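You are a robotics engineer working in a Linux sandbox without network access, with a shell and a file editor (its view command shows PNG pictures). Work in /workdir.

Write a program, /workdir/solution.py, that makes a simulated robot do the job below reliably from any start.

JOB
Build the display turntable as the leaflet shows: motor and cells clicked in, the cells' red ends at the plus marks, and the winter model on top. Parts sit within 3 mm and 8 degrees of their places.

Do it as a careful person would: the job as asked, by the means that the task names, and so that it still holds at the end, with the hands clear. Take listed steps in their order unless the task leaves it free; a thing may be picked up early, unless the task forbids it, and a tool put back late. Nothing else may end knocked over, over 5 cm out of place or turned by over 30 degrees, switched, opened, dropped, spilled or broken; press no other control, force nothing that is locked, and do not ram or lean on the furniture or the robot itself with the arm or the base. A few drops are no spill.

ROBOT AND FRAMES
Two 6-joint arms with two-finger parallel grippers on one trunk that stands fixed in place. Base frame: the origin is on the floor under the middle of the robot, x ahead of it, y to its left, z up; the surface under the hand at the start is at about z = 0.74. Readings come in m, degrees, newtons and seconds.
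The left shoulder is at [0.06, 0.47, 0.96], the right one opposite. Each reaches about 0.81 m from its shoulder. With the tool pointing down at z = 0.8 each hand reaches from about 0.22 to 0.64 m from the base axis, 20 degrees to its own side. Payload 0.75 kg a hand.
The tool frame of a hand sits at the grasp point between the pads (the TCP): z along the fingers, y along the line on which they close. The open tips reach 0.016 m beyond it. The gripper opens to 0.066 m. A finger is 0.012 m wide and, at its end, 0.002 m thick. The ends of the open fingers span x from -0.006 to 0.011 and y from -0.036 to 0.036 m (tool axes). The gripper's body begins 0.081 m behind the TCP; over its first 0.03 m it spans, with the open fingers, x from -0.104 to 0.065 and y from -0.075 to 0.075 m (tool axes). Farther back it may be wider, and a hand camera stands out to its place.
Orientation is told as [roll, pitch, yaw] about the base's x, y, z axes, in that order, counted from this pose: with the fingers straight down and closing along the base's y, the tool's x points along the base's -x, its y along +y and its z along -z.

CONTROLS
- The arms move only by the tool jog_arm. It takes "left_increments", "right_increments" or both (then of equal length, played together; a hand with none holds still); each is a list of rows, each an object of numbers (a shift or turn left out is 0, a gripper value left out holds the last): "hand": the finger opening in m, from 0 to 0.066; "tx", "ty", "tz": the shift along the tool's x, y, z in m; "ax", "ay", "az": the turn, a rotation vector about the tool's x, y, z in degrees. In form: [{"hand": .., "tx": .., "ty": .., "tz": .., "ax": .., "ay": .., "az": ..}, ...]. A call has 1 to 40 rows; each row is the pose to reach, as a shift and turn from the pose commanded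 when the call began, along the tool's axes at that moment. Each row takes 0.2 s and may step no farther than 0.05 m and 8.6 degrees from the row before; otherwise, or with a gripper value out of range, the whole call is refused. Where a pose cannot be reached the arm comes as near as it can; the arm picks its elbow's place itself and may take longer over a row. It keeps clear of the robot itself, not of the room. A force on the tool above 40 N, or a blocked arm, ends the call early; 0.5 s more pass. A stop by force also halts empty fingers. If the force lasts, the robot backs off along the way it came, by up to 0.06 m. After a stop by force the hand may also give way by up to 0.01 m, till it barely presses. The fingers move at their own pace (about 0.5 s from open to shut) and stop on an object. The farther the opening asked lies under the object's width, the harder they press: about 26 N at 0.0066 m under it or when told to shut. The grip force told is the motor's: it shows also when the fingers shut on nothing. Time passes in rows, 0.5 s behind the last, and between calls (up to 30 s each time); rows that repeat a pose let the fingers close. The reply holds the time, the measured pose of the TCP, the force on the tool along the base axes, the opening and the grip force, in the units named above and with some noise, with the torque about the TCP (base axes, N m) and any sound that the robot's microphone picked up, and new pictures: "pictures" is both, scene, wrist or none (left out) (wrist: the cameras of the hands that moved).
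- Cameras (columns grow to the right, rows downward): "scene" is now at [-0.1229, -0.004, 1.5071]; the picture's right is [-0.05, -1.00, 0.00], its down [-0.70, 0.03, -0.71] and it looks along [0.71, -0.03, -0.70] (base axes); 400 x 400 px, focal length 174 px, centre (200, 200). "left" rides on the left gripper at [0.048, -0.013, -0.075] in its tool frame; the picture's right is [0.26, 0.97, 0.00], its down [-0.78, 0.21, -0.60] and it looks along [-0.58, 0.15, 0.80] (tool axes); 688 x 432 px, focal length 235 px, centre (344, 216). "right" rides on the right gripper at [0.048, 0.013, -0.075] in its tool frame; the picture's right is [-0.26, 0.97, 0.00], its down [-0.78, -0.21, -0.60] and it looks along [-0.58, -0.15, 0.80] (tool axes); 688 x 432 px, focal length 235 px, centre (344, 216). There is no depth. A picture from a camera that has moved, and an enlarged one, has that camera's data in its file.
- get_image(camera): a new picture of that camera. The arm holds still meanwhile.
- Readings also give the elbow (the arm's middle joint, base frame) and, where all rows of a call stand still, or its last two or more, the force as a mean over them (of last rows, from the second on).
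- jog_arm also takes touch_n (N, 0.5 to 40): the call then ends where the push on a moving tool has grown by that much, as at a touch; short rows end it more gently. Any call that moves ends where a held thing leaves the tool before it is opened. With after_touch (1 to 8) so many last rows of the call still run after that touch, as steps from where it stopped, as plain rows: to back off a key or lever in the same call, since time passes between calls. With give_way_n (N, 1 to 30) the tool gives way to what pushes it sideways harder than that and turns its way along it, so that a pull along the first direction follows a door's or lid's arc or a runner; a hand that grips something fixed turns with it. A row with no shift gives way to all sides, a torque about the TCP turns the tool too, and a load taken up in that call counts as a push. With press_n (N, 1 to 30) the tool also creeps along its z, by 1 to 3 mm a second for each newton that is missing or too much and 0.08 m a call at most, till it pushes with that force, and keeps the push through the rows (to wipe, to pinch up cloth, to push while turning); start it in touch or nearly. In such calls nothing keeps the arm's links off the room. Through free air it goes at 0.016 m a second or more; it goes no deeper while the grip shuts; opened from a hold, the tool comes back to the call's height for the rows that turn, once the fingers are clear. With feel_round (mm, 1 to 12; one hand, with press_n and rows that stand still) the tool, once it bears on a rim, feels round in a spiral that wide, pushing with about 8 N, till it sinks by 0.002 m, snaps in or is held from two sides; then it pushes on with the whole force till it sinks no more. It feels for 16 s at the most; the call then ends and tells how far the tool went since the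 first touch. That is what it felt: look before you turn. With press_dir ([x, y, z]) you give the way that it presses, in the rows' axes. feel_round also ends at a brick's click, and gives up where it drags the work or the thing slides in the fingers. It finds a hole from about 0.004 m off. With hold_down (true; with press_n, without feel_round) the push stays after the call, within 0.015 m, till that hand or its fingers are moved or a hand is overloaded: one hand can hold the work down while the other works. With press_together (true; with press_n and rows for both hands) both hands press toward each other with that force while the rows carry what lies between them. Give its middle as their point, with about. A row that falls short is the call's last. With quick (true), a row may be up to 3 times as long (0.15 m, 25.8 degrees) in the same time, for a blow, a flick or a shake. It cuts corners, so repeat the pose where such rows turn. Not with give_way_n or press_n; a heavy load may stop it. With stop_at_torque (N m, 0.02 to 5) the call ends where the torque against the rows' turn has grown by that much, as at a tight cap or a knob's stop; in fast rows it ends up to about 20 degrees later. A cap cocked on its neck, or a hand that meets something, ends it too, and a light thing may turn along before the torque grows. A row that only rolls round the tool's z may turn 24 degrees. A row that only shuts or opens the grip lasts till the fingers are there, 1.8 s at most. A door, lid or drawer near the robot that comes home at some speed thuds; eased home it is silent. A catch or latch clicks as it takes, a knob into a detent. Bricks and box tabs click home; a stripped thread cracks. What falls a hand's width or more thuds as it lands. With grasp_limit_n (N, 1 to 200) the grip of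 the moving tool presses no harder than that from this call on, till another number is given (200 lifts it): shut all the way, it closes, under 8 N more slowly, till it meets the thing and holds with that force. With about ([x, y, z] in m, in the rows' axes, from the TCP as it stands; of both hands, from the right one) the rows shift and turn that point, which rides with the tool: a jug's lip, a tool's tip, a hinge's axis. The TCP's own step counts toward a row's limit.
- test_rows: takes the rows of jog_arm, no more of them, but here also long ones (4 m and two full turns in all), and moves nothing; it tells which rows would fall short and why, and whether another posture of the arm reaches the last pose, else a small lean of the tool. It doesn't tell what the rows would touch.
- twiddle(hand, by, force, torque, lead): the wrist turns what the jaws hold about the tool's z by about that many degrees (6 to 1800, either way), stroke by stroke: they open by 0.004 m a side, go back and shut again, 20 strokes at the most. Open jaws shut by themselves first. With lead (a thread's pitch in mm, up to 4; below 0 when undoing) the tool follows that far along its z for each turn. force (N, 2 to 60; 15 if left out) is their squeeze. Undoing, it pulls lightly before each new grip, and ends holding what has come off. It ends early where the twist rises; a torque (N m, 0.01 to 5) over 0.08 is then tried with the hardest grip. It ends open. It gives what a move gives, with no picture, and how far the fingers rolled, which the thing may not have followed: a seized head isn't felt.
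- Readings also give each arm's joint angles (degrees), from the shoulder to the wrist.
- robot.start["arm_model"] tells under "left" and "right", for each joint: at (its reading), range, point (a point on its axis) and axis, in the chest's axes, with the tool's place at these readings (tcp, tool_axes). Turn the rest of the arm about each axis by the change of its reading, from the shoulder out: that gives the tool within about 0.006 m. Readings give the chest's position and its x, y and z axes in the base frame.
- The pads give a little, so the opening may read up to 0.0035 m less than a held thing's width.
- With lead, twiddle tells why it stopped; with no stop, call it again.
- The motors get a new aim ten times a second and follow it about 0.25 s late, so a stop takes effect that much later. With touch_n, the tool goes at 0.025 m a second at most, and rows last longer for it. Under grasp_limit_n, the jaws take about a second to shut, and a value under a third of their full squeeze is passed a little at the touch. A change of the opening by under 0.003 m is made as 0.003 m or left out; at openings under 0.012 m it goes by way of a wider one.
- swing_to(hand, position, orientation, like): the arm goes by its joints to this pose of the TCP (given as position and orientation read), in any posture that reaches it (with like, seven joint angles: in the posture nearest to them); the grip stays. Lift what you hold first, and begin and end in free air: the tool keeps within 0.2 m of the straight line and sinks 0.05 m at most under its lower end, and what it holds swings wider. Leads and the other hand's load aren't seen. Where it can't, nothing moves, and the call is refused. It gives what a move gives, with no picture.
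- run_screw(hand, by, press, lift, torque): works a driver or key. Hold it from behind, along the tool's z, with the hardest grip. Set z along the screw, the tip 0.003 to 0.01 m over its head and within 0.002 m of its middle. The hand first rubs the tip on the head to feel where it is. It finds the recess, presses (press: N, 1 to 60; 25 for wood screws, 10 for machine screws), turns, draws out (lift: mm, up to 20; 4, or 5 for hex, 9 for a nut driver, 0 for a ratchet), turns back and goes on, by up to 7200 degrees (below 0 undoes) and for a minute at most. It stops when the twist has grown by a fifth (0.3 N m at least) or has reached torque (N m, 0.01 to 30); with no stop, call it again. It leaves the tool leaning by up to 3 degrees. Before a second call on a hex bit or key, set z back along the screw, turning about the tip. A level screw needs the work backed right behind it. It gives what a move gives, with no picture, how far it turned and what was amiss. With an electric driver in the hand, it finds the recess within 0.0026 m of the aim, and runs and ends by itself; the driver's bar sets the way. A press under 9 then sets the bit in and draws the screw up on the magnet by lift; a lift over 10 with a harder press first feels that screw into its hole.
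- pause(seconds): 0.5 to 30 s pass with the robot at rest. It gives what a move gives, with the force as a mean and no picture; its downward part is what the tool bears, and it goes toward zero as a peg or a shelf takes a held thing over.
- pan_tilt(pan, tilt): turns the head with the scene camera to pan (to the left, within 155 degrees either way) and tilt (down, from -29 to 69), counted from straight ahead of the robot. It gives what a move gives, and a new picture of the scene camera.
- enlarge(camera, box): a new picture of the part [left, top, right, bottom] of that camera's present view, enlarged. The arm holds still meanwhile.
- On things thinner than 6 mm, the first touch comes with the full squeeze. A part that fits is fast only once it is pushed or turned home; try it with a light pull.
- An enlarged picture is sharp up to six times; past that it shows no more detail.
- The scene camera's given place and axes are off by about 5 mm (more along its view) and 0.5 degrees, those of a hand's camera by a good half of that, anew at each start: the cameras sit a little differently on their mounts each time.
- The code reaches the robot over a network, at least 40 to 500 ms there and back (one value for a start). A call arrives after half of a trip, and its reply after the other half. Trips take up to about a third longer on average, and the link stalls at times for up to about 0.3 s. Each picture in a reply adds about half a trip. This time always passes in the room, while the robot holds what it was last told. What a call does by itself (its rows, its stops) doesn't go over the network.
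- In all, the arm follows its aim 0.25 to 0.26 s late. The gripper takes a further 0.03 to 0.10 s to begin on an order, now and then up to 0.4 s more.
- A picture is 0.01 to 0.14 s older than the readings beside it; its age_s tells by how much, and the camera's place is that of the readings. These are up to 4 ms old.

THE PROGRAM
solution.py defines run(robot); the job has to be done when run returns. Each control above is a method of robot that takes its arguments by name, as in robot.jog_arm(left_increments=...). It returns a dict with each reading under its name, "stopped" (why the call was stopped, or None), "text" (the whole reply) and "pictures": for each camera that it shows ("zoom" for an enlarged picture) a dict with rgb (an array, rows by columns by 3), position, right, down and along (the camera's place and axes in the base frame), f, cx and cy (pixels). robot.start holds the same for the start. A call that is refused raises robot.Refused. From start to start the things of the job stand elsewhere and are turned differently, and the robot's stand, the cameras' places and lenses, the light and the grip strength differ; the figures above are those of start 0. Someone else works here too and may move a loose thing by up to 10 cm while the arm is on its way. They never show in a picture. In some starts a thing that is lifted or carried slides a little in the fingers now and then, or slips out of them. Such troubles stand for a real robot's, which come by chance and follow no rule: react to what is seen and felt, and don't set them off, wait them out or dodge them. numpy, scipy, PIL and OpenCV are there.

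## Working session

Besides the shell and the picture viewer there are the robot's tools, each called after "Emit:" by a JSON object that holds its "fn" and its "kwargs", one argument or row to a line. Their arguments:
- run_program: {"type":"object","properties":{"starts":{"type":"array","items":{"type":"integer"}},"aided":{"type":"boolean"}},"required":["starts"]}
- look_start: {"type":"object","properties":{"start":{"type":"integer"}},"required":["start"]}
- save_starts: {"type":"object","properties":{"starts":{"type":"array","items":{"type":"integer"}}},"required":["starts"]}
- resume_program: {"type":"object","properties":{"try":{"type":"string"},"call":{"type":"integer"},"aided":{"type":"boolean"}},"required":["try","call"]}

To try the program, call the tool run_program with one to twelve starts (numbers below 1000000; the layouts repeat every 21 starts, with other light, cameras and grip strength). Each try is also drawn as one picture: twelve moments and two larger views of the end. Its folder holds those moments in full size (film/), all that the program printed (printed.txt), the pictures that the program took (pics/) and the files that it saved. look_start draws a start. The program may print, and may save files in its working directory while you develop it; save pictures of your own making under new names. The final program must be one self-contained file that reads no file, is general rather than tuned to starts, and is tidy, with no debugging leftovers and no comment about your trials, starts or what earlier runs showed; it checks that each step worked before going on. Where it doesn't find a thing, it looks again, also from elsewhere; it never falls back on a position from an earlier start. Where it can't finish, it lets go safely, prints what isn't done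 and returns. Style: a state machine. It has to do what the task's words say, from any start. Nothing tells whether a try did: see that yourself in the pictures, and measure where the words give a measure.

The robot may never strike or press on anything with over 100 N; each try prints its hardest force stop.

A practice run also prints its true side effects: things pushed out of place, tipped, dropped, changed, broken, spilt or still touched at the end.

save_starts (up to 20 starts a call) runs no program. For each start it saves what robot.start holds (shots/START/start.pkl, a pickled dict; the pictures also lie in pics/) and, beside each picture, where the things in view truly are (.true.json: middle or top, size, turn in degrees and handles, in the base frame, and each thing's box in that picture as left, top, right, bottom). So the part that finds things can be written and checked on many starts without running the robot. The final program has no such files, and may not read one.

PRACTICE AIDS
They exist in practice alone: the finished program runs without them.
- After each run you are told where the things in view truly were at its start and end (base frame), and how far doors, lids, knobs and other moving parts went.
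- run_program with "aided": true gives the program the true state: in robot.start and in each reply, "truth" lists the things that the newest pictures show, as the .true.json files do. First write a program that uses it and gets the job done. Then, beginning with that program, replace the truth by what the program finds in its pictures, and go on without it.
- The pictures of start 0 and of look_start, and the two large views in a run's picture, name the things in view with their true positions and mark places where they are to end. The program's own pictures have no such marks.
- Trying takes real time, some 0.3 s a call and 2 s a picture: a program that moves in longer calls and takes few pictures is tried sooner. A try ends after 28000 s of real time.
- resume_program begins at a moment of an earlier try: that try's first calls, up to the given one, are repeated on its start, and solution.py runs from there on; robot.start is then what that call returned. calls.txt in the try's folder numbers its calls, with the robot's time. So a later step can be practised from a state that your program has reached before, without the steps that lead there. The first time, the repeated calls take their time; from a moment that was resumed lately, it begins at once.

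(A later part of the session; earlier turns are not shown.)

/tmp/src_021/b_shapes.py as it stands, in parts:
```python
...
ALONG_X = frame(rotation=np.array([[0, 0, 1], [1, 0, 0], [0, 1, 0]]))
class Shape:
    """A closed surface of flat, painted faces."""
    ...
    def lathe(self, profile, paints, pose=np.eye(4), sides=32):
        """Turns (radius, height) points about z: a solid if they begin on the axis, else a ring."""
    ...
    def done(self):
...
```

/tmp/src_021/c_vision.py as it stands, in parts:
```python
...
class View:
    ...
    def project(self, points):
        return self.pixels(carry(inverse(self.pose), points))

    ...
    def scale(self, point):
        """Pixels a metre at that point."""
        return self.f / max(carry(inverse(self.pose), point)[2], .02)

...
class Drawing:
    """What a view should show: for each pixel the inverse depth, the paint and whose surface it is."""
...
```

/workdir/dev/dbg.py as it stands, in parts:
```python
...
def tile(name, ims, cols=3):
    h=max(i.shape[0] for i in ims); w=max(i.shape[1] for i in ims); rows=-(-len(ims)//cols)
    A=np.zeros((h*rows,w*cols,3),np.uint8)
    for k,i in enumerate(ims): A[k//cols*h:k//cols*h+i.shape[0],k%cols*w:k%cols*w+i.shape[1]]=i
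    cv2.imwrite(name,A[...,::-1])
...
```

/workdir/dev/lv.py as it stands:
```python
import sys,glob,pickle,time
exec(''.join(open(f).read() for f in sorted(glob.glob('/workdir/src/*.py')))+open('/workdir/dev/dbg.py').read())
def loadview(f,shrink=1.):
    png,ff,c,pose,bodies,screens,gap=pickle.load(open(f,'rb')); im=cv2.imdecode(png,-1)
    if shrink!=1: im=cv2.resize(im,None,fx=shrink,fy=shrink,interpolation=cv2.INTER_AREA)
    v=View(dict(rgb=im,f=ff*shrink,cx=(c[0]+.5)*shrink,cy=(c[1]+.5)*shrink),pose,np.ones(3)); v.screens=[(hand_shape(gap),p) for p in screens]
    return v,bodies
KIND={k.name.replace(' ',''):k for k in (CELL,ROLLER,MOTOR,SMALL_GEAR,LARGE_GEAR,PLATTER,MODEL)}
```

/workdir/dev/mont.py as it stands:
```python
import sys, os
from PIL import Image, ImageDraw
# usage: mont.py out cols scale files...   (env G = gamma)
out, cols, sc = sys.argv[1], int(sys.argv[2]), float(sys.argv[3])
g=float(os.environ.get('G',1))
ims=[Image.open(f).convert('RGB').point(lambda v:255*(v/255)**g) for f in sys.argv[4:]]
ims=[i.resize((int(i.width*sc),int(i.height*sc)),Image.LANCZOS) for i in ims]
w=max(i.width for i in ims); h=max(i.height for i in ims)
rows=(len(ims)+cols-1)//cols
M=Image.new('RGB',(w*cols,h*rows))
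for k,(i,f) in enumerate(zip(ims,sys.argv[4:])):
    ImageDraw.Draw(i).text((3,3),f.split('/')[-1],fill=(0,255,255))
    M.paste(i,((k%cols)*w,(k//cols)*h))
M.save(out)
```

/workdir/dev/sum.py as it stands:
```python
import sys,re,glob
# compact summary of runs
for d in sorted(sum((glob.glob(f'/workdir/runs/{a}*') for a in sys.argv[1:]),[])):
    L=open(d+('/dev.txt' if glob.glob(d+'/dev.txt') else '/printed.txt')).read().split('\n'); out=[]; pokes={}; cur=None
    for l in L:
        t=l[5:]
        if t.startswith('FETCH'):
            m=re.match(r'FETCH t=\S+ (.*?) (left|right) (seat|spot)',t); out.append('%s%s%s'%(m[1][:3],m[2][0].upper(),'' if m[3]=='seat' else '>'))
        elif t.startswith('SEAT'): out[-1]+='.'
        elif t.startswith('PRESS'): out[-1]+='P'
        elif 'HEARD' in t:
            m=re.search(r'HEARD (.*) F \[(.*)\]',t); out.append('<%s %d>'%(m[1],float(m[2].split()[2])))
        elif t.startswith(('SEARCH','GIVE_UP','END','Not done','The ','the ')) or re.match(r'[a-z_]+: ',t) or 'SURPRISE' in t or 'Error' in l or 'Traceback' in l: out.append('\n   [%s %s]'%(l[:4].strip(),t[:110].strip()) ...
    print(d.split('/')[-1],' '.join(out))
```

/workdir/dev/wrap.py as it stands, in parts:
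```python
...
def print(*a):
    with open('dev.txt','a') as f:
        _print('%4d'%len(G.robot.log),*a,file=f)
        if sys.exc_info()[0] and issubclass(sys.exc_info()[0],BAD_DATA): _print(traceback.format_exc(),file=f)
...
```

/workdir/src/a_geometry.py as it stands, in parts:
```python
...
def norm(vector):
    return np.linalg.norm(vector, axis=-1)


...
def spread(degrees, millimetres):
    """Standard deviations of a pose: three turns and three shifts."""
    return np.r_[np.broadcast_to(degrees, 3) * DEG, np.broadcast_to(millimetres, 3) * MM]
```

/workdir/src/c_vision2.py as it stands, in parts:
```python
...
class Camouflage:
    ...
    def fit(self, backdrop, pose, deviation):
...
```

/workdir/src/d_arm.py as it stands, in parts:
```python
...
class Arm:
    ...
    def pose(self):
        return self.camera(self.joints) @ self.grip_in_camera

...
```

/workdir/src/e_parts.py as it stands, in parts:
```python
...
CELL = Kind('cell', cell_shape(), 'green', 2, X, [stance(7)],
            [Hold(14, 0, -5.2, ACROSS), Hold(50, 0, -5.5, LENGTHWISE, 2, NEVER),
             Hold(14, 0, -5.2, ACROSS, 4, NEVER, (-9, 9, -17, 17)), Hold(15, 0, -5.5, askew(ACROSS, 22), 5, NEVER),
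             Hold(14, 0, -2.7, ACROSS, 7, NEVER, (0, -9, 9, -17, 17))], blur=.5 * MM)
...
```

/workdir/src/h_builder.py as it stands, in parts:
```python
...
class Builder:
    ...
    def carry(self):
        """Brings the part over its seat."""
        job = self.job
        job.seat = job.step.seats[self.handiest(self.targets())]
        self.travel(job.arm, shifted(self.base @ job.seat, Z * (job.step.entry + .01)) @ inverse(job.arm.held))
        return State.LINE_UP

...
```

Emit:
{"fn": "run_program", "kwargs": {
  "starts": [2,3,5,6,10,13,14,15,16,17,18,19],
  "aided": true
}}

```text
start 2: the program ran to its end; ended at 749 s after 543 calls; force stops 0; side effects: none; picture: runs/023_start2/film.png
truly, at the start (base frame, m): turntable base middle [0.481, -0.016, 0.768], turned -87.0 degrees; small gear middle [0.633, -0.052, 0.746], turned -156.0 degrees; large gear middle [0.642, 0.138, 0.746], turned -73.0 degrees; turntable platter middle [0.581, -0.259, 0.758], turned -69.0 degrees; mounted winter model middle [0.377, -0.504, 0.766], turned -89.0 degrees; green cell middle [0.401, 0.139, 0.747], turned -31.0 degrees; turret shell middle [0.306, 0.708, 0.752], turned -84.0 degrees; model tool chest middle [0.221, 0.69, 0.748], turned -80.0 degrees; model fuel can middle [0.291, 0.62, 0.751], turned -75.0 degrees; model gun middle [0.388, 0.787, 0.746], turned -87.0 degrees; armoured car chassis middle [0.351, 1.03, 0.772], turned -90.0 degrees
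truly, at the end (base frame, m): turntable base middle [0.343, 0.028, 0.768], turned -107.0 degrees; large gear middle [0.345, 0.028, 0.772], turned 14.0 degrees; orange roller middle [0.292, -0.021, 0.775], turned -137.0 degrees; turntable platter middle [0.345, 0.028, 0.784], turned -25.0 degrees; mounted winter model middle [0.33, 0.033, 0.813], turned -107.0 degrees; green cell middle [0.287, 0.046, 0.757], turned -108.0 degrees; green cell middle [0.316, 0.037, 0.757], turned -108.0 degrees; model tool chest middle [0.221, 0.69, 0.748], turned -80.0 degrees; turret shell middle [0.306, 0.708, 0.752], turned -84.0 degrees; cell rest middle [0.497, 0.318, 0.745], turned -105.0 degrees; model gun middle [0.388, 0.787, 0.746], turned -87.0 degrees

start 3: the program ran to its end; ended at 1084 s after 580 calls; force stops 0; side effects: none; picture: runs/023_start3/film.png
truly, at the start (base frame, m): turntable base middle [0.591, -0.004, 0.768], turned -4.0 degrees; small gear middle [0.467, -0.144, 0.746], turned -119.0 degrees; large gear middle [0.42, 0.001, 0.746], turned -15.0 degrees; orange roller middle [0.584, 0.149, 0.749], turned 45.0 degrees; orange roller middle [0.671, 0.18, 0.749], turned 179.0 degrees; orange roller middle [0.736, 0.324, 0.749], turned 124.0 degrees; turntable platter middle [0.418, -0.292, 0.758], turned 174.0 degrees; mounted winter model middle [0.605, -0.353, 0.766], turned 9.0 degrees; small motor middle [0.379, 0.131, 0.752], turned 122.0 degrees; green cell middle [0.387, 0.384, 0.747], turned 8.0 degrees; green cell middle [0.334, 0.261, 0.747], turned -84.0 degrees; cell rest middle [0.496, 0.285, 0.745], turned -90.0 degrees; roller rest middle [0.606, 0.285, 0.744], turned -90.0 degrees
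truly, at the end (base frame, m): turntable base middle [0.333, 0.043, 0.768], turned -20.0 degrees; large gear middle [0.334, 0.044, 0.772], turned -79.0 degrees; orange roller middle [0.38, -0.012, 0.775], turned -50.0 degrees; turntable platter middle [0.334, 0.044, 0.784], turned -71.0 degrees; mounted winter model middle [0.329, 0.03, 0.813], turned -20.0 degrees; green cell middle [0.324, 0.016, 0.757], turned -20.0 degrees; green cell middle [0.313, -0.012, 0.757], turned -20.0 degrees; model tool chest middle [0.221, 0.69, 0.748], turned -80.0 degrees; turret shell middle [0.306, 0.708, 0.752], turned -84.0 degrees; model aerial middle [0.466, 0.63, 0.776], turned -90.0 degrees; cell rest middle [0.496, 0.285, 0.745], turned -90.0 degrees

start 5: the program ran to its end; ended at 841 s after 508 calls; force stops 0; side effects: none; picture: runs/023_start5/film.png
truly, at the start (base frame, m): turntable base middle [0.59, -0.032, 0.768], turned 99.0 degrees; small gear middle [0.727, 0.234, 0.746], turned 118.0 degrees; large gear middle [0.443, 0.405, 0.746], turned -104.0 degrees; orange roller middle [0.473, 0.369, 0.749], turned 49.0 degrees; orange roller middle [0.533, 0.132, 0.749], turned -127.0 degrees; orange roller middle [0.705, 0.384, 0.749], turned -154.0 degrees; turntable platter middle [0.546, -0.261, 0.758], turned -84.0 degrees; mounted winter model middle [0.58, -0.441, 0.766], turned 61.0 degrees; small motor middle [0.439, 0.122, 0.752], turned -35.0 degrees; green cell middle [0.411, 0.233, 0.747], turned -64.0 degrees; cell rest middle [0.51, 0.234, 0.745], turned -90.0 degrees; roller rest middle [0.606, 0.285, 0.744], turned -90.0 degrees; model aerial middle [0.466, 0.63, 0.776], turned -90.0 degrees; model fuel can middle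 [0.291, 0.62, 0.751], turned -75.0 degrees
truly, at the end (base frame, m): turntable base middle [0.334, 0.023, 0.768], turned 49.0 degrees; small gear middle [0.287, 0.02, 0.772], turned 151.0 degrees; large gear middle [0.334, 0.024, 0.772], turned -145.0 degrees; orange roller middle [0.279, 0.071, 0.775], turned -41.0 degrees; orange roller middle [0.32, -0.047, 0.775], turned 79.0 degrees; orange roller middle [0.402, 0.048, 0.775], turned -161.0 degrees; turntable platter middle [0.334, 0.024, 0.784], turned -50.0 degrees; mounted winter model middle [0.345, 0.015, 0.813], turned 49.0 degrees; small motor middle [0.271, 0.002, 0.76], turned -136.0 degrees; green cell middle [0.379, -0.015, 0.757], turned 49.0 degrees; green cell middle [0.356, 0.005, 0.757], turned 49.0 degrees; model tool chest middle [0.221, 0.69, 0.748], turned -80.0 degrees; turret shell middle [0.306, 0.708, 0.752], turned -84.0 degrees

start 6: the program ran to its end; ended at 794 s after 548 calls; force stops 0; side effects: none; picture: runs/023_start6/film.png
truly, at the start (base frame, m): turntable base middle [0.495, -0.035, 0.768], turned -88.0 degrees; small gear middle [0.711, 0.28, 0.746], turned -90.0 degrees; large gear middle [0.386, 0.277, 0.746], turned 85.0 degrees; orange roller middle [0.662, 0.351, 0.749], turned 121.0 degrees; orange roller middle [0.393, 0.173, 0.749], turned -127.0 degrees; orange roller middle [0.621, 0.176, 0.749], turned -35.0 degrees; turntable platter middle [0.392, -0.28, 0.758], turned -177.0 degrees; mounted winter model middle [0.624, -0.405, 0.766], turned -106.0 degrees; small motor middle [0.543, 0.139, 0.752], turned -166.0 degrees; green cell middle [0.54, 0.295, 0.752], turned -170.0 degrees; green cell middle [0.509, 0.208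, 0.747], turned 173.0 degrees; cell rest middle [0.501, 0.305, 0.745], turned -96.0 degrees; roller rest middle [0.606, 0.285, 0.744], turned -90.0 degrees; turntable leaflet middle [0.746, -0.09, 0.873], turned -80.0 degrees
truly, at the end (base frame, m): turntable base middle [0.337, 0.03, 0.768], turned -107.0 degrees; large gear middle [0.338, 0.03, 0.772], turned 53.0 degrees; orange roller middle [0.286, -0.019, 0.775], turned -138.0 degrees; turntable platter middle [0.339, 0.03, 0.784], turned 136.0 degrees; mounted winter model middle [0.324, 0.035, 0.813], turned -108.0 degrees; green cell middle [0.281, 0.048, 0.757], turned -108.0 degrees; green cell middle [0.31, 0.039, 0.757], turned -108.0 degrees; model fuel can middle [0.291, 0.62, 0.751], turned -75.0 degrees; model tool chest middle [0.221, 0.69, 0.748], turned -80.0 degrees; turret shell middle [0.306, 0.708, 0.752], turned -84.0 degrees; cell rest middle [0.5, 0.305, 0.745], turned -96.0 degrees

start 10: the program ran to its end; ended at 704 s after 493 calls; force stops 0; side effects: none; picture: runs/023_start10/film.png
truly, at the start (base frame, m): turntable base middle [0.567, -0.014, 0.768], turned -88.0 degrees; small gear middle [0.522, 0.137, 0.746], turned 101.0 degrees; large gear middle [0.286, -0.008, 0.746], turned 134.0 degrees; orange roller middle [0.58, 0.186, 0.749], turned 85.0 degrees; orange roller middle [0.387, 0.168, 0.749], turned -142.0 degrees; turntable platter middle [0.573, -0.261, 0.758], turned 1.0 degrees; mounted winter model middle [0.402, -0.394, 0.766], turned 146.0 degrees; small motor middle [0.315, 0.095, 0.752], turned -140.0 degrees; green cell middle [0.533, 0.353, 0.747], turned -64.0 degrees; green cell middle [0.32, 0.185, 0.747],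 turned -103.0 degrees; cell rest middle [0.496, 0.285, 0.745], turned -90.0 degrees; roller rest middle [0.606, 0.285, 0.744], turned -90.0 degrees
truly, at the end (base frame, m): turntable base middle [0.341, 0.037, 0.768], turned -155.0 degrees; small gear middle [0.386, 0.02, 0.772], turned 111.0 degrees; large gear middle [0.342, 0.036, 0.772], turned -141.0 degrees; orange roller middle [0.271, 0.043, 0.775], turned 175.0 degrees; orange roller middle [0.384, 0.095, 0.775], turned 55.0 degrees; orange roller middle [0.373, -0.029, 0.775], turned -65.0 degrees; turntable platter middle [0.342, 0.037, 0.784], turned 41.0 degrees; mounted winter model middle [0.336, 0.051, 0.813], turned -155.0 degrees; small motor middle [0.408, 0.03, 0.76], turned -100.0 degrees; green cell middle [0.316, 0.09, 0.757], turned -155.0 degrees; green cell middle [0.329, 0.063, 0.757], turned -155.0 degrees; model tool chest middle [0.221, 0.69, 0.748], turned -80.0 degrees; turret shell middle [0.306, 0.708, 0.752], turned -84.0 degrees; model aerial middle [0.466, 0.63, 0.776], turned -90.0 degrees; cell rest middle [0.496, 0.285, 0.745], turned -90.0 degrees; model gun middle [0.388, 0.787, 0.746], turned -87.0 degrees

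start 13: the program ran to its end; ended at 896 s after 666 calls; force stops 0; side effects: none; picture: runs/023_start13/film.png
truly, at the start (base frame, m): turntable base middle [0.518, -0.046, 0.768], turned -174.0 degrees; small gear middle [0.706, 0.359, 0.746], turned -45.0 degrees; large gear middle [0.369, 0.223, 0.746], turned -136.0 degrees; orange roller middle [0.653, -0.056, 0.749], turned 29.0 degrees; orange roller middle [0.457, 0.177, 0.749], turned 144.0 degrees; orange roller middle [0.321, 0.006, 0.749], turned 12.0 degrees; turntable platter middle [0.585, -0.264, 0.758], turned -85.0 degrees; mounted winter model middle [0.56, -0.461, 0.766], turned 179.0 degrees; small motor middle [0.451, 0.111, 0.752], turned -3.0 degrees; green cell middle [0.557, 0.231, 0.747], turned -36.0 degrees; green cell middle [0.587, 0.14, 0.747], turned 124.0 degrees; cell rest middle [0.496, 0.285, 0.745], turned -90.0 degrees
truly, at the end (base frame, m): turntable base middle [0.337, 0.037, 0.768], turned 160.0 degrees; small gear middle [0.356, -0.007, 0.772], turned 176.0 degrees; large gear middle [0.336, 0.036, 0.772], turned -155.0 degrees; orange roller middle [0.407, 0.049, 0.775], turned -170.0 degrees; turntable platter middle [0.336, 0.036, 0.784], turned -60.0 degrees; mounted winter model middle [0.342, 0.051, 0.813], turned 160.0 degrees; small motor middle [0.379, -0.015, 0.76], turned 10.0 degrees; green cell middle [0.346, 0.064, 0.757], turned 160.0 degrees; green cell middle [0.356, 0.092, 0.757], turned 160.0 degrees; model tool chest middle [0.221, 0.69, 0.748], turned -80.0 degrees; turret shell middle [0.306, 0.708, 0.752], turned -84.0 degrees; model aerial middle [0.466, 0.63, 0.776], turned -90.0 degrees; cell rest middle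 [0.496, 0.285, 0.745], turned -90.0 degrees; model gun middle [0.388, 0.787, 0.746], turned -87.0 degrees

start 14: the program ran to its end; ended at 900 s after 576 calls; force stops 0; side effects: none; picture: runs/023_start14/film.png
truly, at the start (base frame, m): turntable base middle [0.579, -0.025, 0.768], turned 178.0 degrees; small gear middle [0.363, 0.205, 0.746], turned -149.0 degrees; large gear middle [0.443, 0.132, 0.746], turned -148.0 degrees; orange roller middle [0.592, 0.108, 0.749], turned -19.0 degrees; orange roller middle [0.451, -0.066, 0.749], turned 131.0 degrees; orange roller middle [0.731, 0.292, 0.749], turned 130.0 degrees; turntable platter middle [0.482, -0.276, 0.758], turned -176.0 degrees; mounted winter model middle [0.706, -0.356, 0.766], turned -12.0 degrees; small motor middle [0.545, 0.171, 0.752], turned -85.0 degrees; green cell middle [0.362, 0.316, 0.747], turned 8.0 degrees; green cell middle [0.554, 0.262, 0.747], turned 86.0 degrees; cell rest middle [0.496, 0.285, 0.745], turned -90.0 degrees; turntable leaflet middle [0.792, -0.03, 0.873], turned -90.0 degrees
truly, at the end (base frame, m): turntable base middle [0.333, 0.043, 0.768], turned 140.0 degrees; small gear middle [0.337, -0.005, 0.772], turned -159.0 degrees; large gear middle [0.333, 0.042, 0.772], turned -159.0 degrees; orange roller middle [0.404, 0.03, 0.775], turned -10.0 degrees; orange roller middle [0.287, -0.013, 0.775], turned 50.0 degrees; orange roller middle [0.308, 0.109, 0.775], turned -70.0 degrees; turntable platter middle [0.333, 0.043, 0.784], turned 174.0 degrees; mounted winter model middle [0.343, 0.055, 0.813], turned 140.0 degrees; small motor middle [0.356, -0.02, 0.76], turned -112.0 degrees; green cell middle [0.371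, 0.089, 0.757], turned 140.0 degrees; green cell middle [0.352, 0.065, 0.757], turned 141.0 degrees; model tool chest middle [0.221, 0.69, 0.748], turned -80.0 degrees; turret shell middle [0.306, 0.708, 0.752], turned -84.0 degrees; cell rest middle [0.496, 0.285, 0.745], turned -90.0 degrees; model gun middle [0.388, 0.787, 0.746], turned -87.0 degrees

start 15: the program ran to its end; ended at 832 s after 510 calls; force stops 0; side effects: none; picture: runs/023_start15/film.png
truly, at the start (base frame, m): turntable base middle [0.569, -0.038, 0.768], turned 168.0 degrees; small gear middle [0.416, 0.152, 0.746], turned 9.0 degrees; large gear middle [0.512, 0.156, 0.746], turned 150.0 degrees; orange roller middle [0.389, 0.212, 0.749], turned -114.0 degrees; orange roller middle [0.426, -0.082, 0.749], turned 15.0 degrees; turntable platter middle [0.421, -0.261, 0.758], turned -91.0 degrees; mounted winter model middle [0.586, -0.502, 0.766], turned 179.0 degrees; small motor middle [0.394, 0.089, 0.752], turned -82.0 degrees; turret shell middle [0.306, 0.708, 0.752], turned -84.0 degrees; model fuel can middle [0.291, 0.62, 0.751], turned -75.0 degrees; model tool chest middle [0.221, 0.69, 0.748], turned -80.0 degrees; model gun middle [0.388, 0.787, 0.746], turned -87.0 degrees; model aerial middle [0.466, 0.63, 0.776], turned -90.0 degrees; armoured car chassis middle [0.351, 1.03, 0.772], turned -90.0 degrees
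truly, at the end (base frame, m): turntable base middle [0.337, 0.042, 0.768], turned 120.0 degrees; large gear middle [0.336, 0.041, 0.772], turned 120.0 degrees; orange roller middle [0.336, 0.113, 0.775], turned -90.0 degrees; turntable platter middle [0.336, 0.042, 0.784], turned 45.0 degrees; mounted winter model middle [0.35, 0.049, 0.813], turned 119.0 degrees; green cell middle [0.362, 0.057, 0.757], turned 120.0 degrees; green cell middle [0.388, 0.072, 0.757], turned 120.0 degrees; model fuel can middle [0.291, 0.62, 0.751], turned -75.0 degrees; model fuel can middle [0.221, 0.62, 0.751], turned -105.0 degrees; model tool chest middle [0.221, 0.69, 0.748], turned -80.0 degrees; turret shell middle [0.306, 0.708, 0.752], turned -84.0 degrees; model aerial middle [0.466, 0.63, 0.776], turned -90.0 degrees; cell rest middle [0.496, 0.285, 0.745], turned -90.0 degrees; model gun middle [0.388, 0.787, 0.746], turned -87.0 degrees

start 16: the program ran to its end; ended at 710 s after 515 calls; force stops 0; side effects: none; picture: runs/023_start16/film.png
truly, at the start (base frame, m): turntable base middle [0.576, -0.02, 0.768], turned 94.0 degrees; small gear middle [0.438, 0.123, 0.746], turned 70.0 degrees; large gear middle [0.568, 0.171, 0.746], turned 8.0 degrees; orange roller middle [0.561, 0.238, 0.749], turned 82.0 degrees; orange roller middle [0.452, 0.4, 0.749], turned -88.0 degrees; orange roller middle [0.724, 0.353, 0.749], turned -90.0 degrees; turntable platter middle [0.48, -0.295, 0.758], turned -140.0 degrees; mounted winter model middle [0.436, -0.512, 0.766], turned -144.0 degrees; small motor middle [0.38, 0.063, 0.752], turned -4.0 degrees; green cell middle [0.556, 0.329, 0.747], turned 43.0 degrees; green cell middle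 [0.387, 0.219, 0.747], turned -36.0 degrees; cell rest middle [0.496, 0.285, 0.745], turned -90.0 degrees
truly, at the end (base frame, m): turntable base middle [0.34, 0.034, 0.768], turned 35.0 degrees; large gear middle [0.339, 0.036, 0.772], turned -18.0 degrees; orange roller middle [0.412, 0.041, 0.775], turned 5.0 degrees; turntable platter middle [0.34, 0.036, 0.784], turned -105.0 degrees; mounted winter model middle [0.349, 0.023, 0.813], turned 34.0 degrees; green cell middle [0.357, 0.011, 0.757], turned 35.0 degrees; green cell middle [0.374, -0.014, 0.757], turned 35.0 degrees; model tool chest middle [0.221, 0.69, 0.748], turned -80.0 degrees; turret shell middle [0.306, 0.708, 0.752], turned -84.0 degrees; cell rest middle [0.496, 0.285, 0.745], turned -90.0 degrees

start 17: the program ran to its end; ended at 842 s after 486 calls; force stops 0; side effects: none; picture: runs/023_start17/film.png
truly, at the start (base frame, m): turntable base middle [0.543, -0.027, 0.768], turned -90.0 degrees; small gear middle [0.383, 0.367, 0.746], turned 32.0 degrees; large gear middle [0.639, 0.417, 0.746], turned -23.0 degrees; orange roller middle [0.581, 0.122, 0.749], turned -175.0 degrees; orange roller middle [0.521, 0.107, 0.749], turned -85.0 degrees; orange roller middle [0.46, 0.117, 0.749], turned 102.0 degrees; turntable platter middle [0.365, -0.271, 0.758], turned -63.0 degrees; mounted winter model middle [0.576, -0.24, 0.766], turned -174.0 degrees; small motor middle [0.499, 0.165, 0.752], turned -170.0 degrees; green cell middle [0.551, 0.373, 0.747], turned 95.0 degrees; green cell middle [0.408, 0.182, 0.747], turned 111.0 degrees; cell rest middle [0.496, 0.285, 0.745], turned -90.0 degrees; roller rest middle [0.606, 0.285, 0.744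], turned -90.0 degrees; model aerial middle [0.466, 0.63, 0.776], turned -90.0 degrees; model fuel can middle [0.291, 0.62, 0.751], turned -75.0 degrees
truly, at the end (base frame, m): turntable base middle [0.345, 0.025, 0.768], turned -102.0 degrees; large gear middle [0.346, 0.024, 0.772], turned -75.0 degrees; orange roller middle [0.298, -0.028, 0.775], turned 48.0 degrees; turntable platter middle [0.346, 0.025, 0.784], turned -30.0 degrees; mounted winter model middle [0.332, 0.029, 0.813], turned -103.0 degrees; green cell middle [0.317, 0.031, 0.757], turned -102.0 degrees; green cell middle [0.288, 0.037, 0.757], turned -102.0 degrees; model tool chest middle [0.221, 0.69, 0.748], turned -80.0 degrees; turret shell middle [0.306, 0.708, 0.752], turned -84.0 degrees; cell rest middle [0.496, 0.285, 0.745], turned -90.0 degrees; model gun middle [0.388, 0.787, 0.746], turned -87.0 degrees

start 18: the program ran to its end; ended at 869 s after 526 calls; force stops 0; side effects: none; picture: runs/023_start18/film.png
truly, at the start (base frame, m): turntable base middle [0.556, 0.002, 0.768], turned -83.0 degrees; small gear middle [0.423, 0.355, 0.746], turned 169.0 degrees; large gear middle [0.298, 0.001, 0.746], turned 151.0 degrees; orange roller middle [0.564, 0.219, 0.749], turned 35.0 degrees; orange roller middle [0.698, 0.324, 0.749], turned -171.0 degrees; orange roller middle [0.562, 0.131, 0.749], turned 10.0 degrees; turntable platter middle [0.522, -0.225, 0.758], turned 5.0 degrees; mounted winter model middle [0.543, -0.466, 0.766], turned -148.0 degrees; small motor middle [0.332, 0.143, 0.752], turned 134.0 degrees; green cell middle [0.412, 0.287, 0.747], turned 64.0 degrees; green cell middle [0.587, 0.296, 0.751], turned 0.0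 degrees; cell rest middle [0.496, 0.285, 0.745], turned -90.0 degrees
truly, at the end (base frame, m): turntable base middle [0.336, 0.04, 0.768], turned -98.0 degrees; large gear middle [0.337, 0.04, 0.772], turned 158.0 degrees; orange roller middle [0.293, -0.017, 0.775], turned 52.0 degrees; turntable platter middle [0.337, 0.04, 0.784], turned 43.0 degrees; mounted winter model middle [0.323, 0.043, 0.813], turned -99.0 degrees; green cell middle [0.278, 0.048, 0.757], turned -98.0 degrees; model tool chest middle [0.221, 0.69, 0.748], turned -80.0 degrees; turret shell middle [0.306, 0.708, 0.752], turned -84.0 degrees; cell rest middle [0.496, 0.285, 0.745], turned -90.0 degrees; model gun middle [0.388, 0.787, 0.746], turned -87.0 degrees

start 19: the program ran to its end; ended at 854 s after 531 calls; force stops 0; side effects: none; picture: runs/023_start19/film.png
truly, at the start (base frame, m): turntable base middle [0.449, 0.013, 0.768], turned 156.0 degrees; small gear middle [0.699, 0.379, 0.746], turned 84.0 degrees; large gear middle [0.638, 0.149, 0.746], turned 126.0 degrees; orange roller middle [0.417, 0.343, 0.749], turned 25.0 degrees; orange roller middle [0.678, 0.279, 0.749], turned -95.0 degrees; orange roller middle [0.623, 0.437, 0.749], turned 13.0 degrees; turntable platter middle [0.442, -0.271, 0.758], turned -122.0 degrees; mounted winter model middle [0.532, -0.515, 0.766], turned -179.0 degrees; small motor middle [0.552, 0.186, 0.752], turned 43.0 degrees; green cell middle [0.38, 0.262, 0.747], turned -49.0 degrees; green cell middle [0.498, 0.184, 0.747], turned -56.0 degrees; cell rest middle [0.496, 0.285, 0.745], turned -90.0 degrees; roller rest middle [0.606, 0.285, 0.744], turned -90.0 degrees; model fuel can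 middle [0.291, 0.62, 0.751], turned -75.0 degrees; model aerial middle [0.466, 0.63, 0.776], turned -90.0 degrees
truly, at the end (base frame, m): turntable base middle [0.341, 0.037, 0.768], turned 142.0 degrees; small gear middle [0.346, -0.011, 0.772], turned 35.0 degrees; large gear middle [0.34, 0.035, 0.772], turned 14.0 degrees; orange roller middle [0.412, 0.026, 0.775], turned -8.0 degrees; orange roller middle [0.313, 0.103, 0.775], turned 112.0 degrees; orange roller middle [0.296, -0.021, 0.775], turned -127.0 degrees; turntable platter middle [0.341, 0.036, 0.784], turned -159.0 degrees; mounted winter model middle [0.35, 0.048, 0.813], turned 142.0 degrees; small motor middle [0.365, -0.026, 0.76], turned 10.0 degrees; green cell middle [0.377, 0.083, 0.757], turned 142.0 degrees; green cell middle [0.359, 0.059, 0.757], turned 142.0 degrees; model fuel can middle [0.291, 0.62, 0.751], turned -75.0 degrees; model tool chest middle [0.221, 0.69, 0.748], turned -80.0 degrees; turret shell middle [0.306, 0.708, 0.752], turned -84.0 degrees; cell rest middle [0.496, 0.285, 0.745], turned -90.0 degrees
```

```bash
cd /workdir; cp -r src /tmp/src_023; cat > dev/s.sh <<'E'
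python3 dev/sum.py "$@" | cut -c1-200 | awk '{k=$0; sub(/^ *\[[0-9]+ /,"",k); if(k==p){n++}else{if(n)print "      x" n; n=0; print}; p=k}'
E
sh dev/s.sh 023
```

```text
023_start10 larR> motL> basR> celL. <snap 6> celL. <snap 6> motL. <snap 19> larR. smaL. rolL. rolL. rolL. plaR. modR. 
   [493 END troubles 0 done 10 real 760]
023_start13 rolR> motL> basR> celL 
   [150 line_up: the cell is not seen in the hand] celL. <snap 6> celL. <snap 9> motL.P <snap 23> larL. smaL> smaL. rolL.. rolL. plaR> rolR> rolR. plaR. modR. 
   [666 END troubles 1 done 10 real 997]
023_start14 larL> rolR> basR> celL. <snap 15> celL. <snap 7> motL. <snap 21> larL. smaL. rolR. rolL. rolL> rolL. plaR. modR> modR. 
   [576 END troubles 0 done 10 real 939]
023_start15 rolR> motL> basR> celL. <snap 8> celL> celL. <snap 11> motL. <snap 20> larL. smaL. rolR. rolL. rolL. plaR. modR. 
   [510 END troubles 0 done 10 real 855]
023_start16 smaL> motL> basR> celL. <snap 6> celL. <snap 8> motL. <snap 13> larL. smaL. rolL. rolL. rolL> rolL. plaR. modR. 
   [515 END troubles 0 done 10 real 783]
023_start17 basR> celL. <snap 4> celL. <snap 10> motL. <snap 19> larL.. smaL 
   [246 fetch: the small gear is not where it was seen] smaL. rolL. rolL. rolL. plaR. modR. 
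   [486 END troubles 1 done 10 real 909]
023_start18 larL> motL> basR> celL. <snap 5> celL> celL. <snap 14> motL. <snap 20> larL. smaL. rolL. rolL. rolL. plaR. modR. 
   [526 END troubles 0 done 10 real 894]
023_start19 basL> celL 
   [86 carry: the cell cannot be put in place as it is held] 
   [87 set_down: the cell cannot be put in place as it is held] celL. <snap 13> celL. <snap 7> motL. <snap 17> larL> larL. smaL. rolL. rolL. rolL> rolL. plaR. modR. 
   [531 END troubles 2 done 10 real 893]
023_start2 celL> basR> celL. <snap 6> celL. <snap 18> motL.. <snap 14> larL> larL. smaR> smaR. 
   [332 base right 0.93 587 mm[-2.10 -3.02 -0.30] deg[0.1 0.1 -0.9] SURPRISE]. rolL. rolL. rolL. plaR. modR. 
   [543 END troubles 0 done 10 real 846]
023_start3 larL> motL> basR> celL. <snap 17> celL. <snap 8> motL. <snap 18> larL. smaR.. rolL. rolL> rolL. rolL> rolL. plaR. modR 
   [531 line_up: the model is not seen in the hand] modR. 
   [580 END troubles 1 done 10 real 1068]
023_start5 basR> celL. <snap 7> celL> celL. <snap 6> motL. <snap 21> larL. smaL> smaL. rolL. rolL. rolL. plaR. modR. 
   [508 END troubles 0 done 10 real 880]
023_start6 basR> celL 
   [87 carry: the cell cannot be put in place as it is held] 
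   [88 set_down: the cell cannot be put in place as it is held] celL. <snap 7> celL. <snap 11> motL. <snap 17> larL. smaL> smaL. rolL.... rolL. rolL. plaR. modR. 
   [548 END troubles 2 done 10 real 898]
```

```bash
cd /workdir; grep -B9 -A12 "not seen in the hand" runs/023_start13/dev.txt | cut -c1-170; echo; grep -B8 -A9 "not seen in the hand" runs/023_start3/dev.txt | cut -c1-170; echo; grep -B7 -A12 "carry: the cell" runs/023_start19/dev.txt | cut -c1-170; python3 dev/mont.py /tmp/a.png 2 1 runs/023_start13/o*_150_held* runs/023_start3/o*_531_held*
```

```text
 130     base left 0.97 761 mm[0.17 -0.53 0.19] deg[0.1 0.0 0.0] 
 132     base left 1.00 445 mm[-0.85 0.20 -0.21] deg[-0.1 -0.0 0.0] 
 132 FETCH t=251/252 cell left seat cost 3.3 pitch -16 [560.9 229.5 747.3 | -0.0 -0.0 -34.8]
 134     loose cell 0.88 0.95 0.96 mm[-0.61 1.46 -0.18] deg[-0.0 -0.0 -1.2] z 7.0 tilt 0
 136     loose cell 0.81 0.81 0.82 mm[-0.17 -0.02 0.00] deg[-0.0 -0.0 -0.1] z 7.0 tilt 0
 139     sink mm[-0.35 -0.26 5.53] deg[0.6 0.9 -0.3] F [-0.8 -0.3  2.1] | 2
 142     sink mm[0.23 0.18 1.00] deg[0.6 0.8 -0.1] F [-5.4  2.3 10.5] | 3
 145 CARRY t=266/265
 150     held cell 0.41 0.41 0.41 0.40 0.42 0.38 0.14 0.21 0.19 0.39 mm[0.00 0.00 0.00] deg[0.0 0.0 0.0] gap 13.0
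 150 line_up: the cell is not seen in the hand
 150 RECOVER t=278/277
 151 SET_DOWN t=280/279
 159     sink mm[-0.22 0.41 -0.33] deg[-0.2 -0.3 0.3] F [-4.9  2.1 11. ] | 5
 163 FETCH t=300/297 cell left seat cost 2.3 pitch 0 [520.0 180.0 747.1 | 0.0 0.0 -75.0]
 165     loose cell 0.73 0.75 0.77 0.73 0.74 0.74 mm[3.35 2.31 0.00] deg[0.0 0.0 0.1] z 7.0 tilt 0
 167     loose cell 0.69 0.71 0.69 0.69 0.72 0.72 mm[-0.14 0.41 0.01] deg[-0.0 -0.0 -0.1] z 7.0 tilt 0
 170     sink mm[-0.39 0.48 6.30] deg[1.4 -0.3 0.0] F [-1.7  1.6  2.1] | 2
 172     sink mm[0.43 -0.18 0.94] deg[1.2 -0.5 -0.0] F [-1.3  1.1  4.8] | 2
 174 CARRY t=319/315
 179     held cell 0.83 0.86 mm[0.94 -0.05 -2.16] deg[-0.0 0.3 -0.1] gap 13.0
 180     base left 0.97 597 mm[0.52 0.69 0.74] deg[0.0 -0.1 0.2] 
 181 SEAT t=329/329 cell 0 [0. 0. 0.] [53. 39. 87.  4. 49. 26.]

 513     sits platter True 1.00 mm[-0.06 0.56 -0.34] deg[0.1 -0.2 0.0]
 513 FETCH t=959/939 model right seat cost 2.9 pitch -8 [612.7 -335.6 740.3 | 0.0 0.0 11.2]
 515     loose model 0.91 0.33 0.31 0.92 0.96 0.96 mm[0.72 -0.05 0.72] deg[0.0 -0.0 -0.8] z 0.0 tilt 0
 517     loose model 0.80 0.89 0.89 mm[0.23 -1.56 2.73] deg[-0.0 -0.0 -0.1] z 2.7 tilt 0
 522     sink mm[0.27 -0.31 6.44] deg[-0.2 1.2 0.1] F [2.1 0.3 1.1] | 4
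 525     sink mm[-0.16 0.15 -1.29] deg[-0.1 1.2 0.2] F [-2.4 -0.8  1.2] | 3
 527 CARRY t=984/959
 531     held model 0.50 0.52 0.50 0.51 0.52 0.53 0.16 0.25 0.24 0.20 mm[0.00 0.00 0.00] deg[0.0 0.0 0.0] gap 49.4
 531 line_up: the model is not seen in the hand
 531 RECOVER t=993/970
 532 SET_DOWN t=995/972
 541     sink mm[0.81 -0.24 3.41] deg[-0.0 0.4 0.1] F [-5.5 -1.2 10.9] | 6
 544 FETCH t=1020/996 model right seat cost 1.9 pitch -8 [470.0 -380.0 741.0 | 0.0 0.0 -150.0]
 546     loose model 0.97 0.97 0.98 0.23 0.99 1.00 mm[0.83 -0.41 0.01] deg[-0.0 -0.0 0.5] z 0.0 tilt 0
 548     loose model 0.86 0.90 0.91 mm[-0.02 0.06 0.01] deg[0.0 0.0 0.2] z 0.0 tilt 0
 554     sink mm[-0.45 1.26 6.71] deg[-0.1 1.3 0.1] F [-0.6 -0.9  1.4] | 5
 556     sink mm[0.14 -0.10 0.49] deg[-0.4 1.2 -0.3] F [0.4 0.4 2. ] | 2
 558 CARRY t=1042/1013

  73     base right 0.98 437 mm[-0.15 0.48 0.03] deg[0.1 0.0 0.0] 
  73 FETCH t=180/179 cell left seat cost 2.3 pitch 0 [499.2 187.0 747.1 | 0.0 0.0 -55.3]
  76     loose cell 0.91 0.91 0.91 mm[-1.82 2.18 0.08] deg[-0.0 -0.0 -0.3] z 7.0 tilt 0
  79     loose cell 0.86 0.86 0.89 mm[0.17 -0.23 0.00] deg[-0.0 -0.0 -0.1] z 7.0 tilt 0
  82     sink mm[-1.46 1.20 6.59] deg[1.2 1.2 -0.0] F [-1.4  1.6  1.6] | 2
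  84     sink mm[-1.03 0.36 -1.38] deg[1.0 1.2 -0.0] F [-3.   2.3  3. ] | 2
  86 CARRY t=205/197
  86 carry: the cell cannot be put in place as it is held
  86 RECOVER t=205/198
  87 SET_DOWN t=207/199
  87 set_down: the cell cannot be put in place as it is held
  87 RECOVER t=207/199
  93     sink mm[3.36 -2.22 7.02] deg[-0.6 -0.8 0.0] F [-5.1  3.7 12. ] | 5
  96 SURVEY t=220/211
 106     platter 1.00 model 0.86 large gear 0.93 cell 0.98 cell 0.88 roller 0.94 roller 0.92 roller 0.89 small gear 0.89 motor 0.77
 106 FETCH t=226/234 cell left seat cost 2.3 pitch 0 [499.9 184.1 747.3 | 0.0 0.0 -55.2]
 108     loose cell 0.96 0.96 0.93 mm[-0.48 2.87 -0.03] deg[-0.0 -0.0 -0.4] z 7.0 tilt 0
 110     loose cell 0.81 0.83 0.83 mm[0.65 -0.36 -0.00] deg[-0.0 -0.0 -0.1] z 7.0 tilt 0
 114     sink mm[-2.15 1.56 4.76] deg[1.7 1.0 -0.0] F [-3.9  2.6  1.4] | 3
 116     sink mm[0.66 -0.43 0.20] deg[1.2 0.4 0.1] F [-2.2  1.5  0.9] | 2
```

View /tmp/a.png

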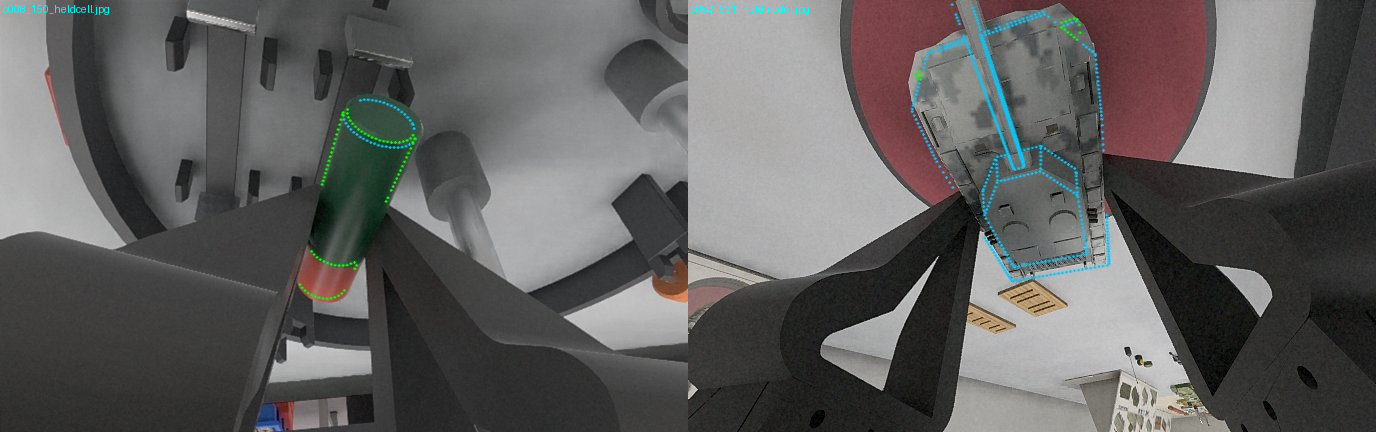

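```bash
cd /workdir; cat > dev/t9.py <<'E'
exec(open('/workdir/dev/lv.py').read())
def mk(p0,r=6.4,L=25):
    profile = [(0, -L), (r, -L), (7, -L+7-r), (7, 9), (7, 23), (6.4, 23.6), (2.6, 23.6), (2.6, 25), (0, 25)]
    return Shape().lathe(profile, [p0, 'green', 'green', 'red', 'red', 'red', 'steel', 'steel'], ALONG_X, 24).done()
S=[mk('steel'),mk('green')]
for tag in ('loosecell','heldcell'):
    R=[]
    for f in sorted(glob.glob(f'/workdir/runs/023*/v*{tag}.pkl')):
        v,b=loadview(f); p=b[0]; bd=Drawing(v,[]); row=[]
        dev=spread([.1,.1,10],[10,10,.05]) if tag[0]=='l' else spread([.3,.5,.3],[3,.1,2])
        for s in S: sg=fit(bd,s,p,p,dev,CELL.blur); row+=[sg.score,norm(sg.pose[:3,3]-p[:3,3])*1e3]
        R.append(row+[(v.pose[:3,3]-p[:3,3])@p[:3,0]*1e3])
    R=np.array(R); m=R[:,4]<-15; print(tag,m.sum(),R[m].mean(0),R[m].min(0),'|',R[~m].mean(0),R[~m].min(0))
E
python3 dev/t9.py; grep -h "held" runs/023*/dev.txt | awk '{k=$3; if(k=="large"||k=="small"){s=$5}else{s=$4}; print k,s}' | sort | awk '{a[$1]=a[$1]" "$2}END{for(k in a)print k,a[k]}'
```

```text
loosecell 32 [  0.89   0.01   0.82   0.04 -45.94] [  0.62   0.     0.55   0.   -64.57] | [ 0.87  0.02  0.87  0.02 45.74] [0.69 0.   0.69 0.   9.32]
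heldcell 14 [  0.8    0.3    0.77   0.38 -47.53] [  0.39   0.01   0.52   0.03 -64.71] | [ 0.86  0.07  0.86  0.07 51.51] [ 0.83  0.02  0.83  0.02 42.12]
model  0.50 0.56 0.57 0.63 0.63 0.63 0.68 0.69 0.69 0.76 0.81 0.83 0.84
platter  0.91 0.92 0.93 0.96 0.97 0.97 0.97 0.98 0.98 0.98 0.99 0.99
small  0.48 0.67 0.74 0.74 0.76 0.78 0.81 0.81 0.82 0.83 0.84 0.85 0.88 0.89 0.90 0.96
cell  0.41 0.55 0.64 0.64 0.71 0.77 0.83 0.83 0.84 0.84 0.85 0.85 0.85 0.85 0.86 0.87 0.88 0.89 0.90 0.91 0.95 0.96 0.97 0.97 0.98
the  cell cell cell cell
motor  0.63 0.65 0.65 0.67 0.67 0.69 0.70 0.70 0.71 0.75 0.76 0.76 0.80
large  0.77 0.78 0.79 0.79 0.80 0.80 0.81 0.84 0.85 0.85 0.89 0.90 0.93
roller  0.68 0.70 0.71 0.72 0.74 0.74 0.74 0.75 0.75 0.75 0.75 0.76 0.76 0.76 0.77 0.77 0.77 0.77 0.78 0.78 0.79 0.79 0.79 0.80 0.80 0.82 0.83 0.85 0.85 0.86 0.86 0.86 0.87 0.87 0.87 0.87 0.89 0.91 0.91 0.93
```

```bash
cd /workdir; cat > dev/t10.py <<'E'
exec(open('/workdir/dev/lv.py').read())
ims=[]
for f in sorted(glob.glob(f'/workdir/runs/023*/v*heldcell.pkl'))+sorted(glob.glob(f'/workdir/runs/023*/v*loosecell.pkl'))[::3]:
    v,b=loadview(f); p=b[0]
    if (v.pose[:3,3]-p[:3,3])@p[:3,0]>-.03: continue
    c=v.project(carry(p,X*-.025)); s=v.scale(carry(p,X*-.025)); k=170/(.026*s); M=np.array([[k,0,85-k*c[0]],[0,k,85-k*c[1]]])
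    ims.append(cv2.warpAffine(np.clip(255*(v.image.clip(0,255)/255)**.7,0,255).astype(np.uint8),M,(170,170),flags=cv2.INTER_CUBIC))
tile('/tmp/a.png',ims[:21],7)
E
python3 dev/t10.py; grep -h -B1 -A3 "held small gear 0.48" runs/023*/dev.txt | cut -c1-200
```

```text
 329     sink mm[0.58 0.23 10.26] deg[-0.0 0.6 0.2] F [-4.2 -6.7  9.8] | -0.3,-0.9,15.8/1 -0.1,-0.3,15.3/4 0.8,1.1,14.5/7 0.1,0.1,12.1/1 0.4,0.2,10.4/5 0.5,0.2,10.3/8 0.6,0.2,10.3/9
 331     held small gear 0.48 0.89 mm[2.38 0.06 -1.71] deg[0.0 13.2 -0.0] gap 12.7
 332     base right 0.93 587 mm[-2.10 -3.02 -0.30] deg[0.1 0.1 -0.9] SURPRISE
 332     base right 0.93 587 mm[0.00 0.00 -0.30] deg[0.1 0.1 0.0] 
 332 CARRY t=484/537
```

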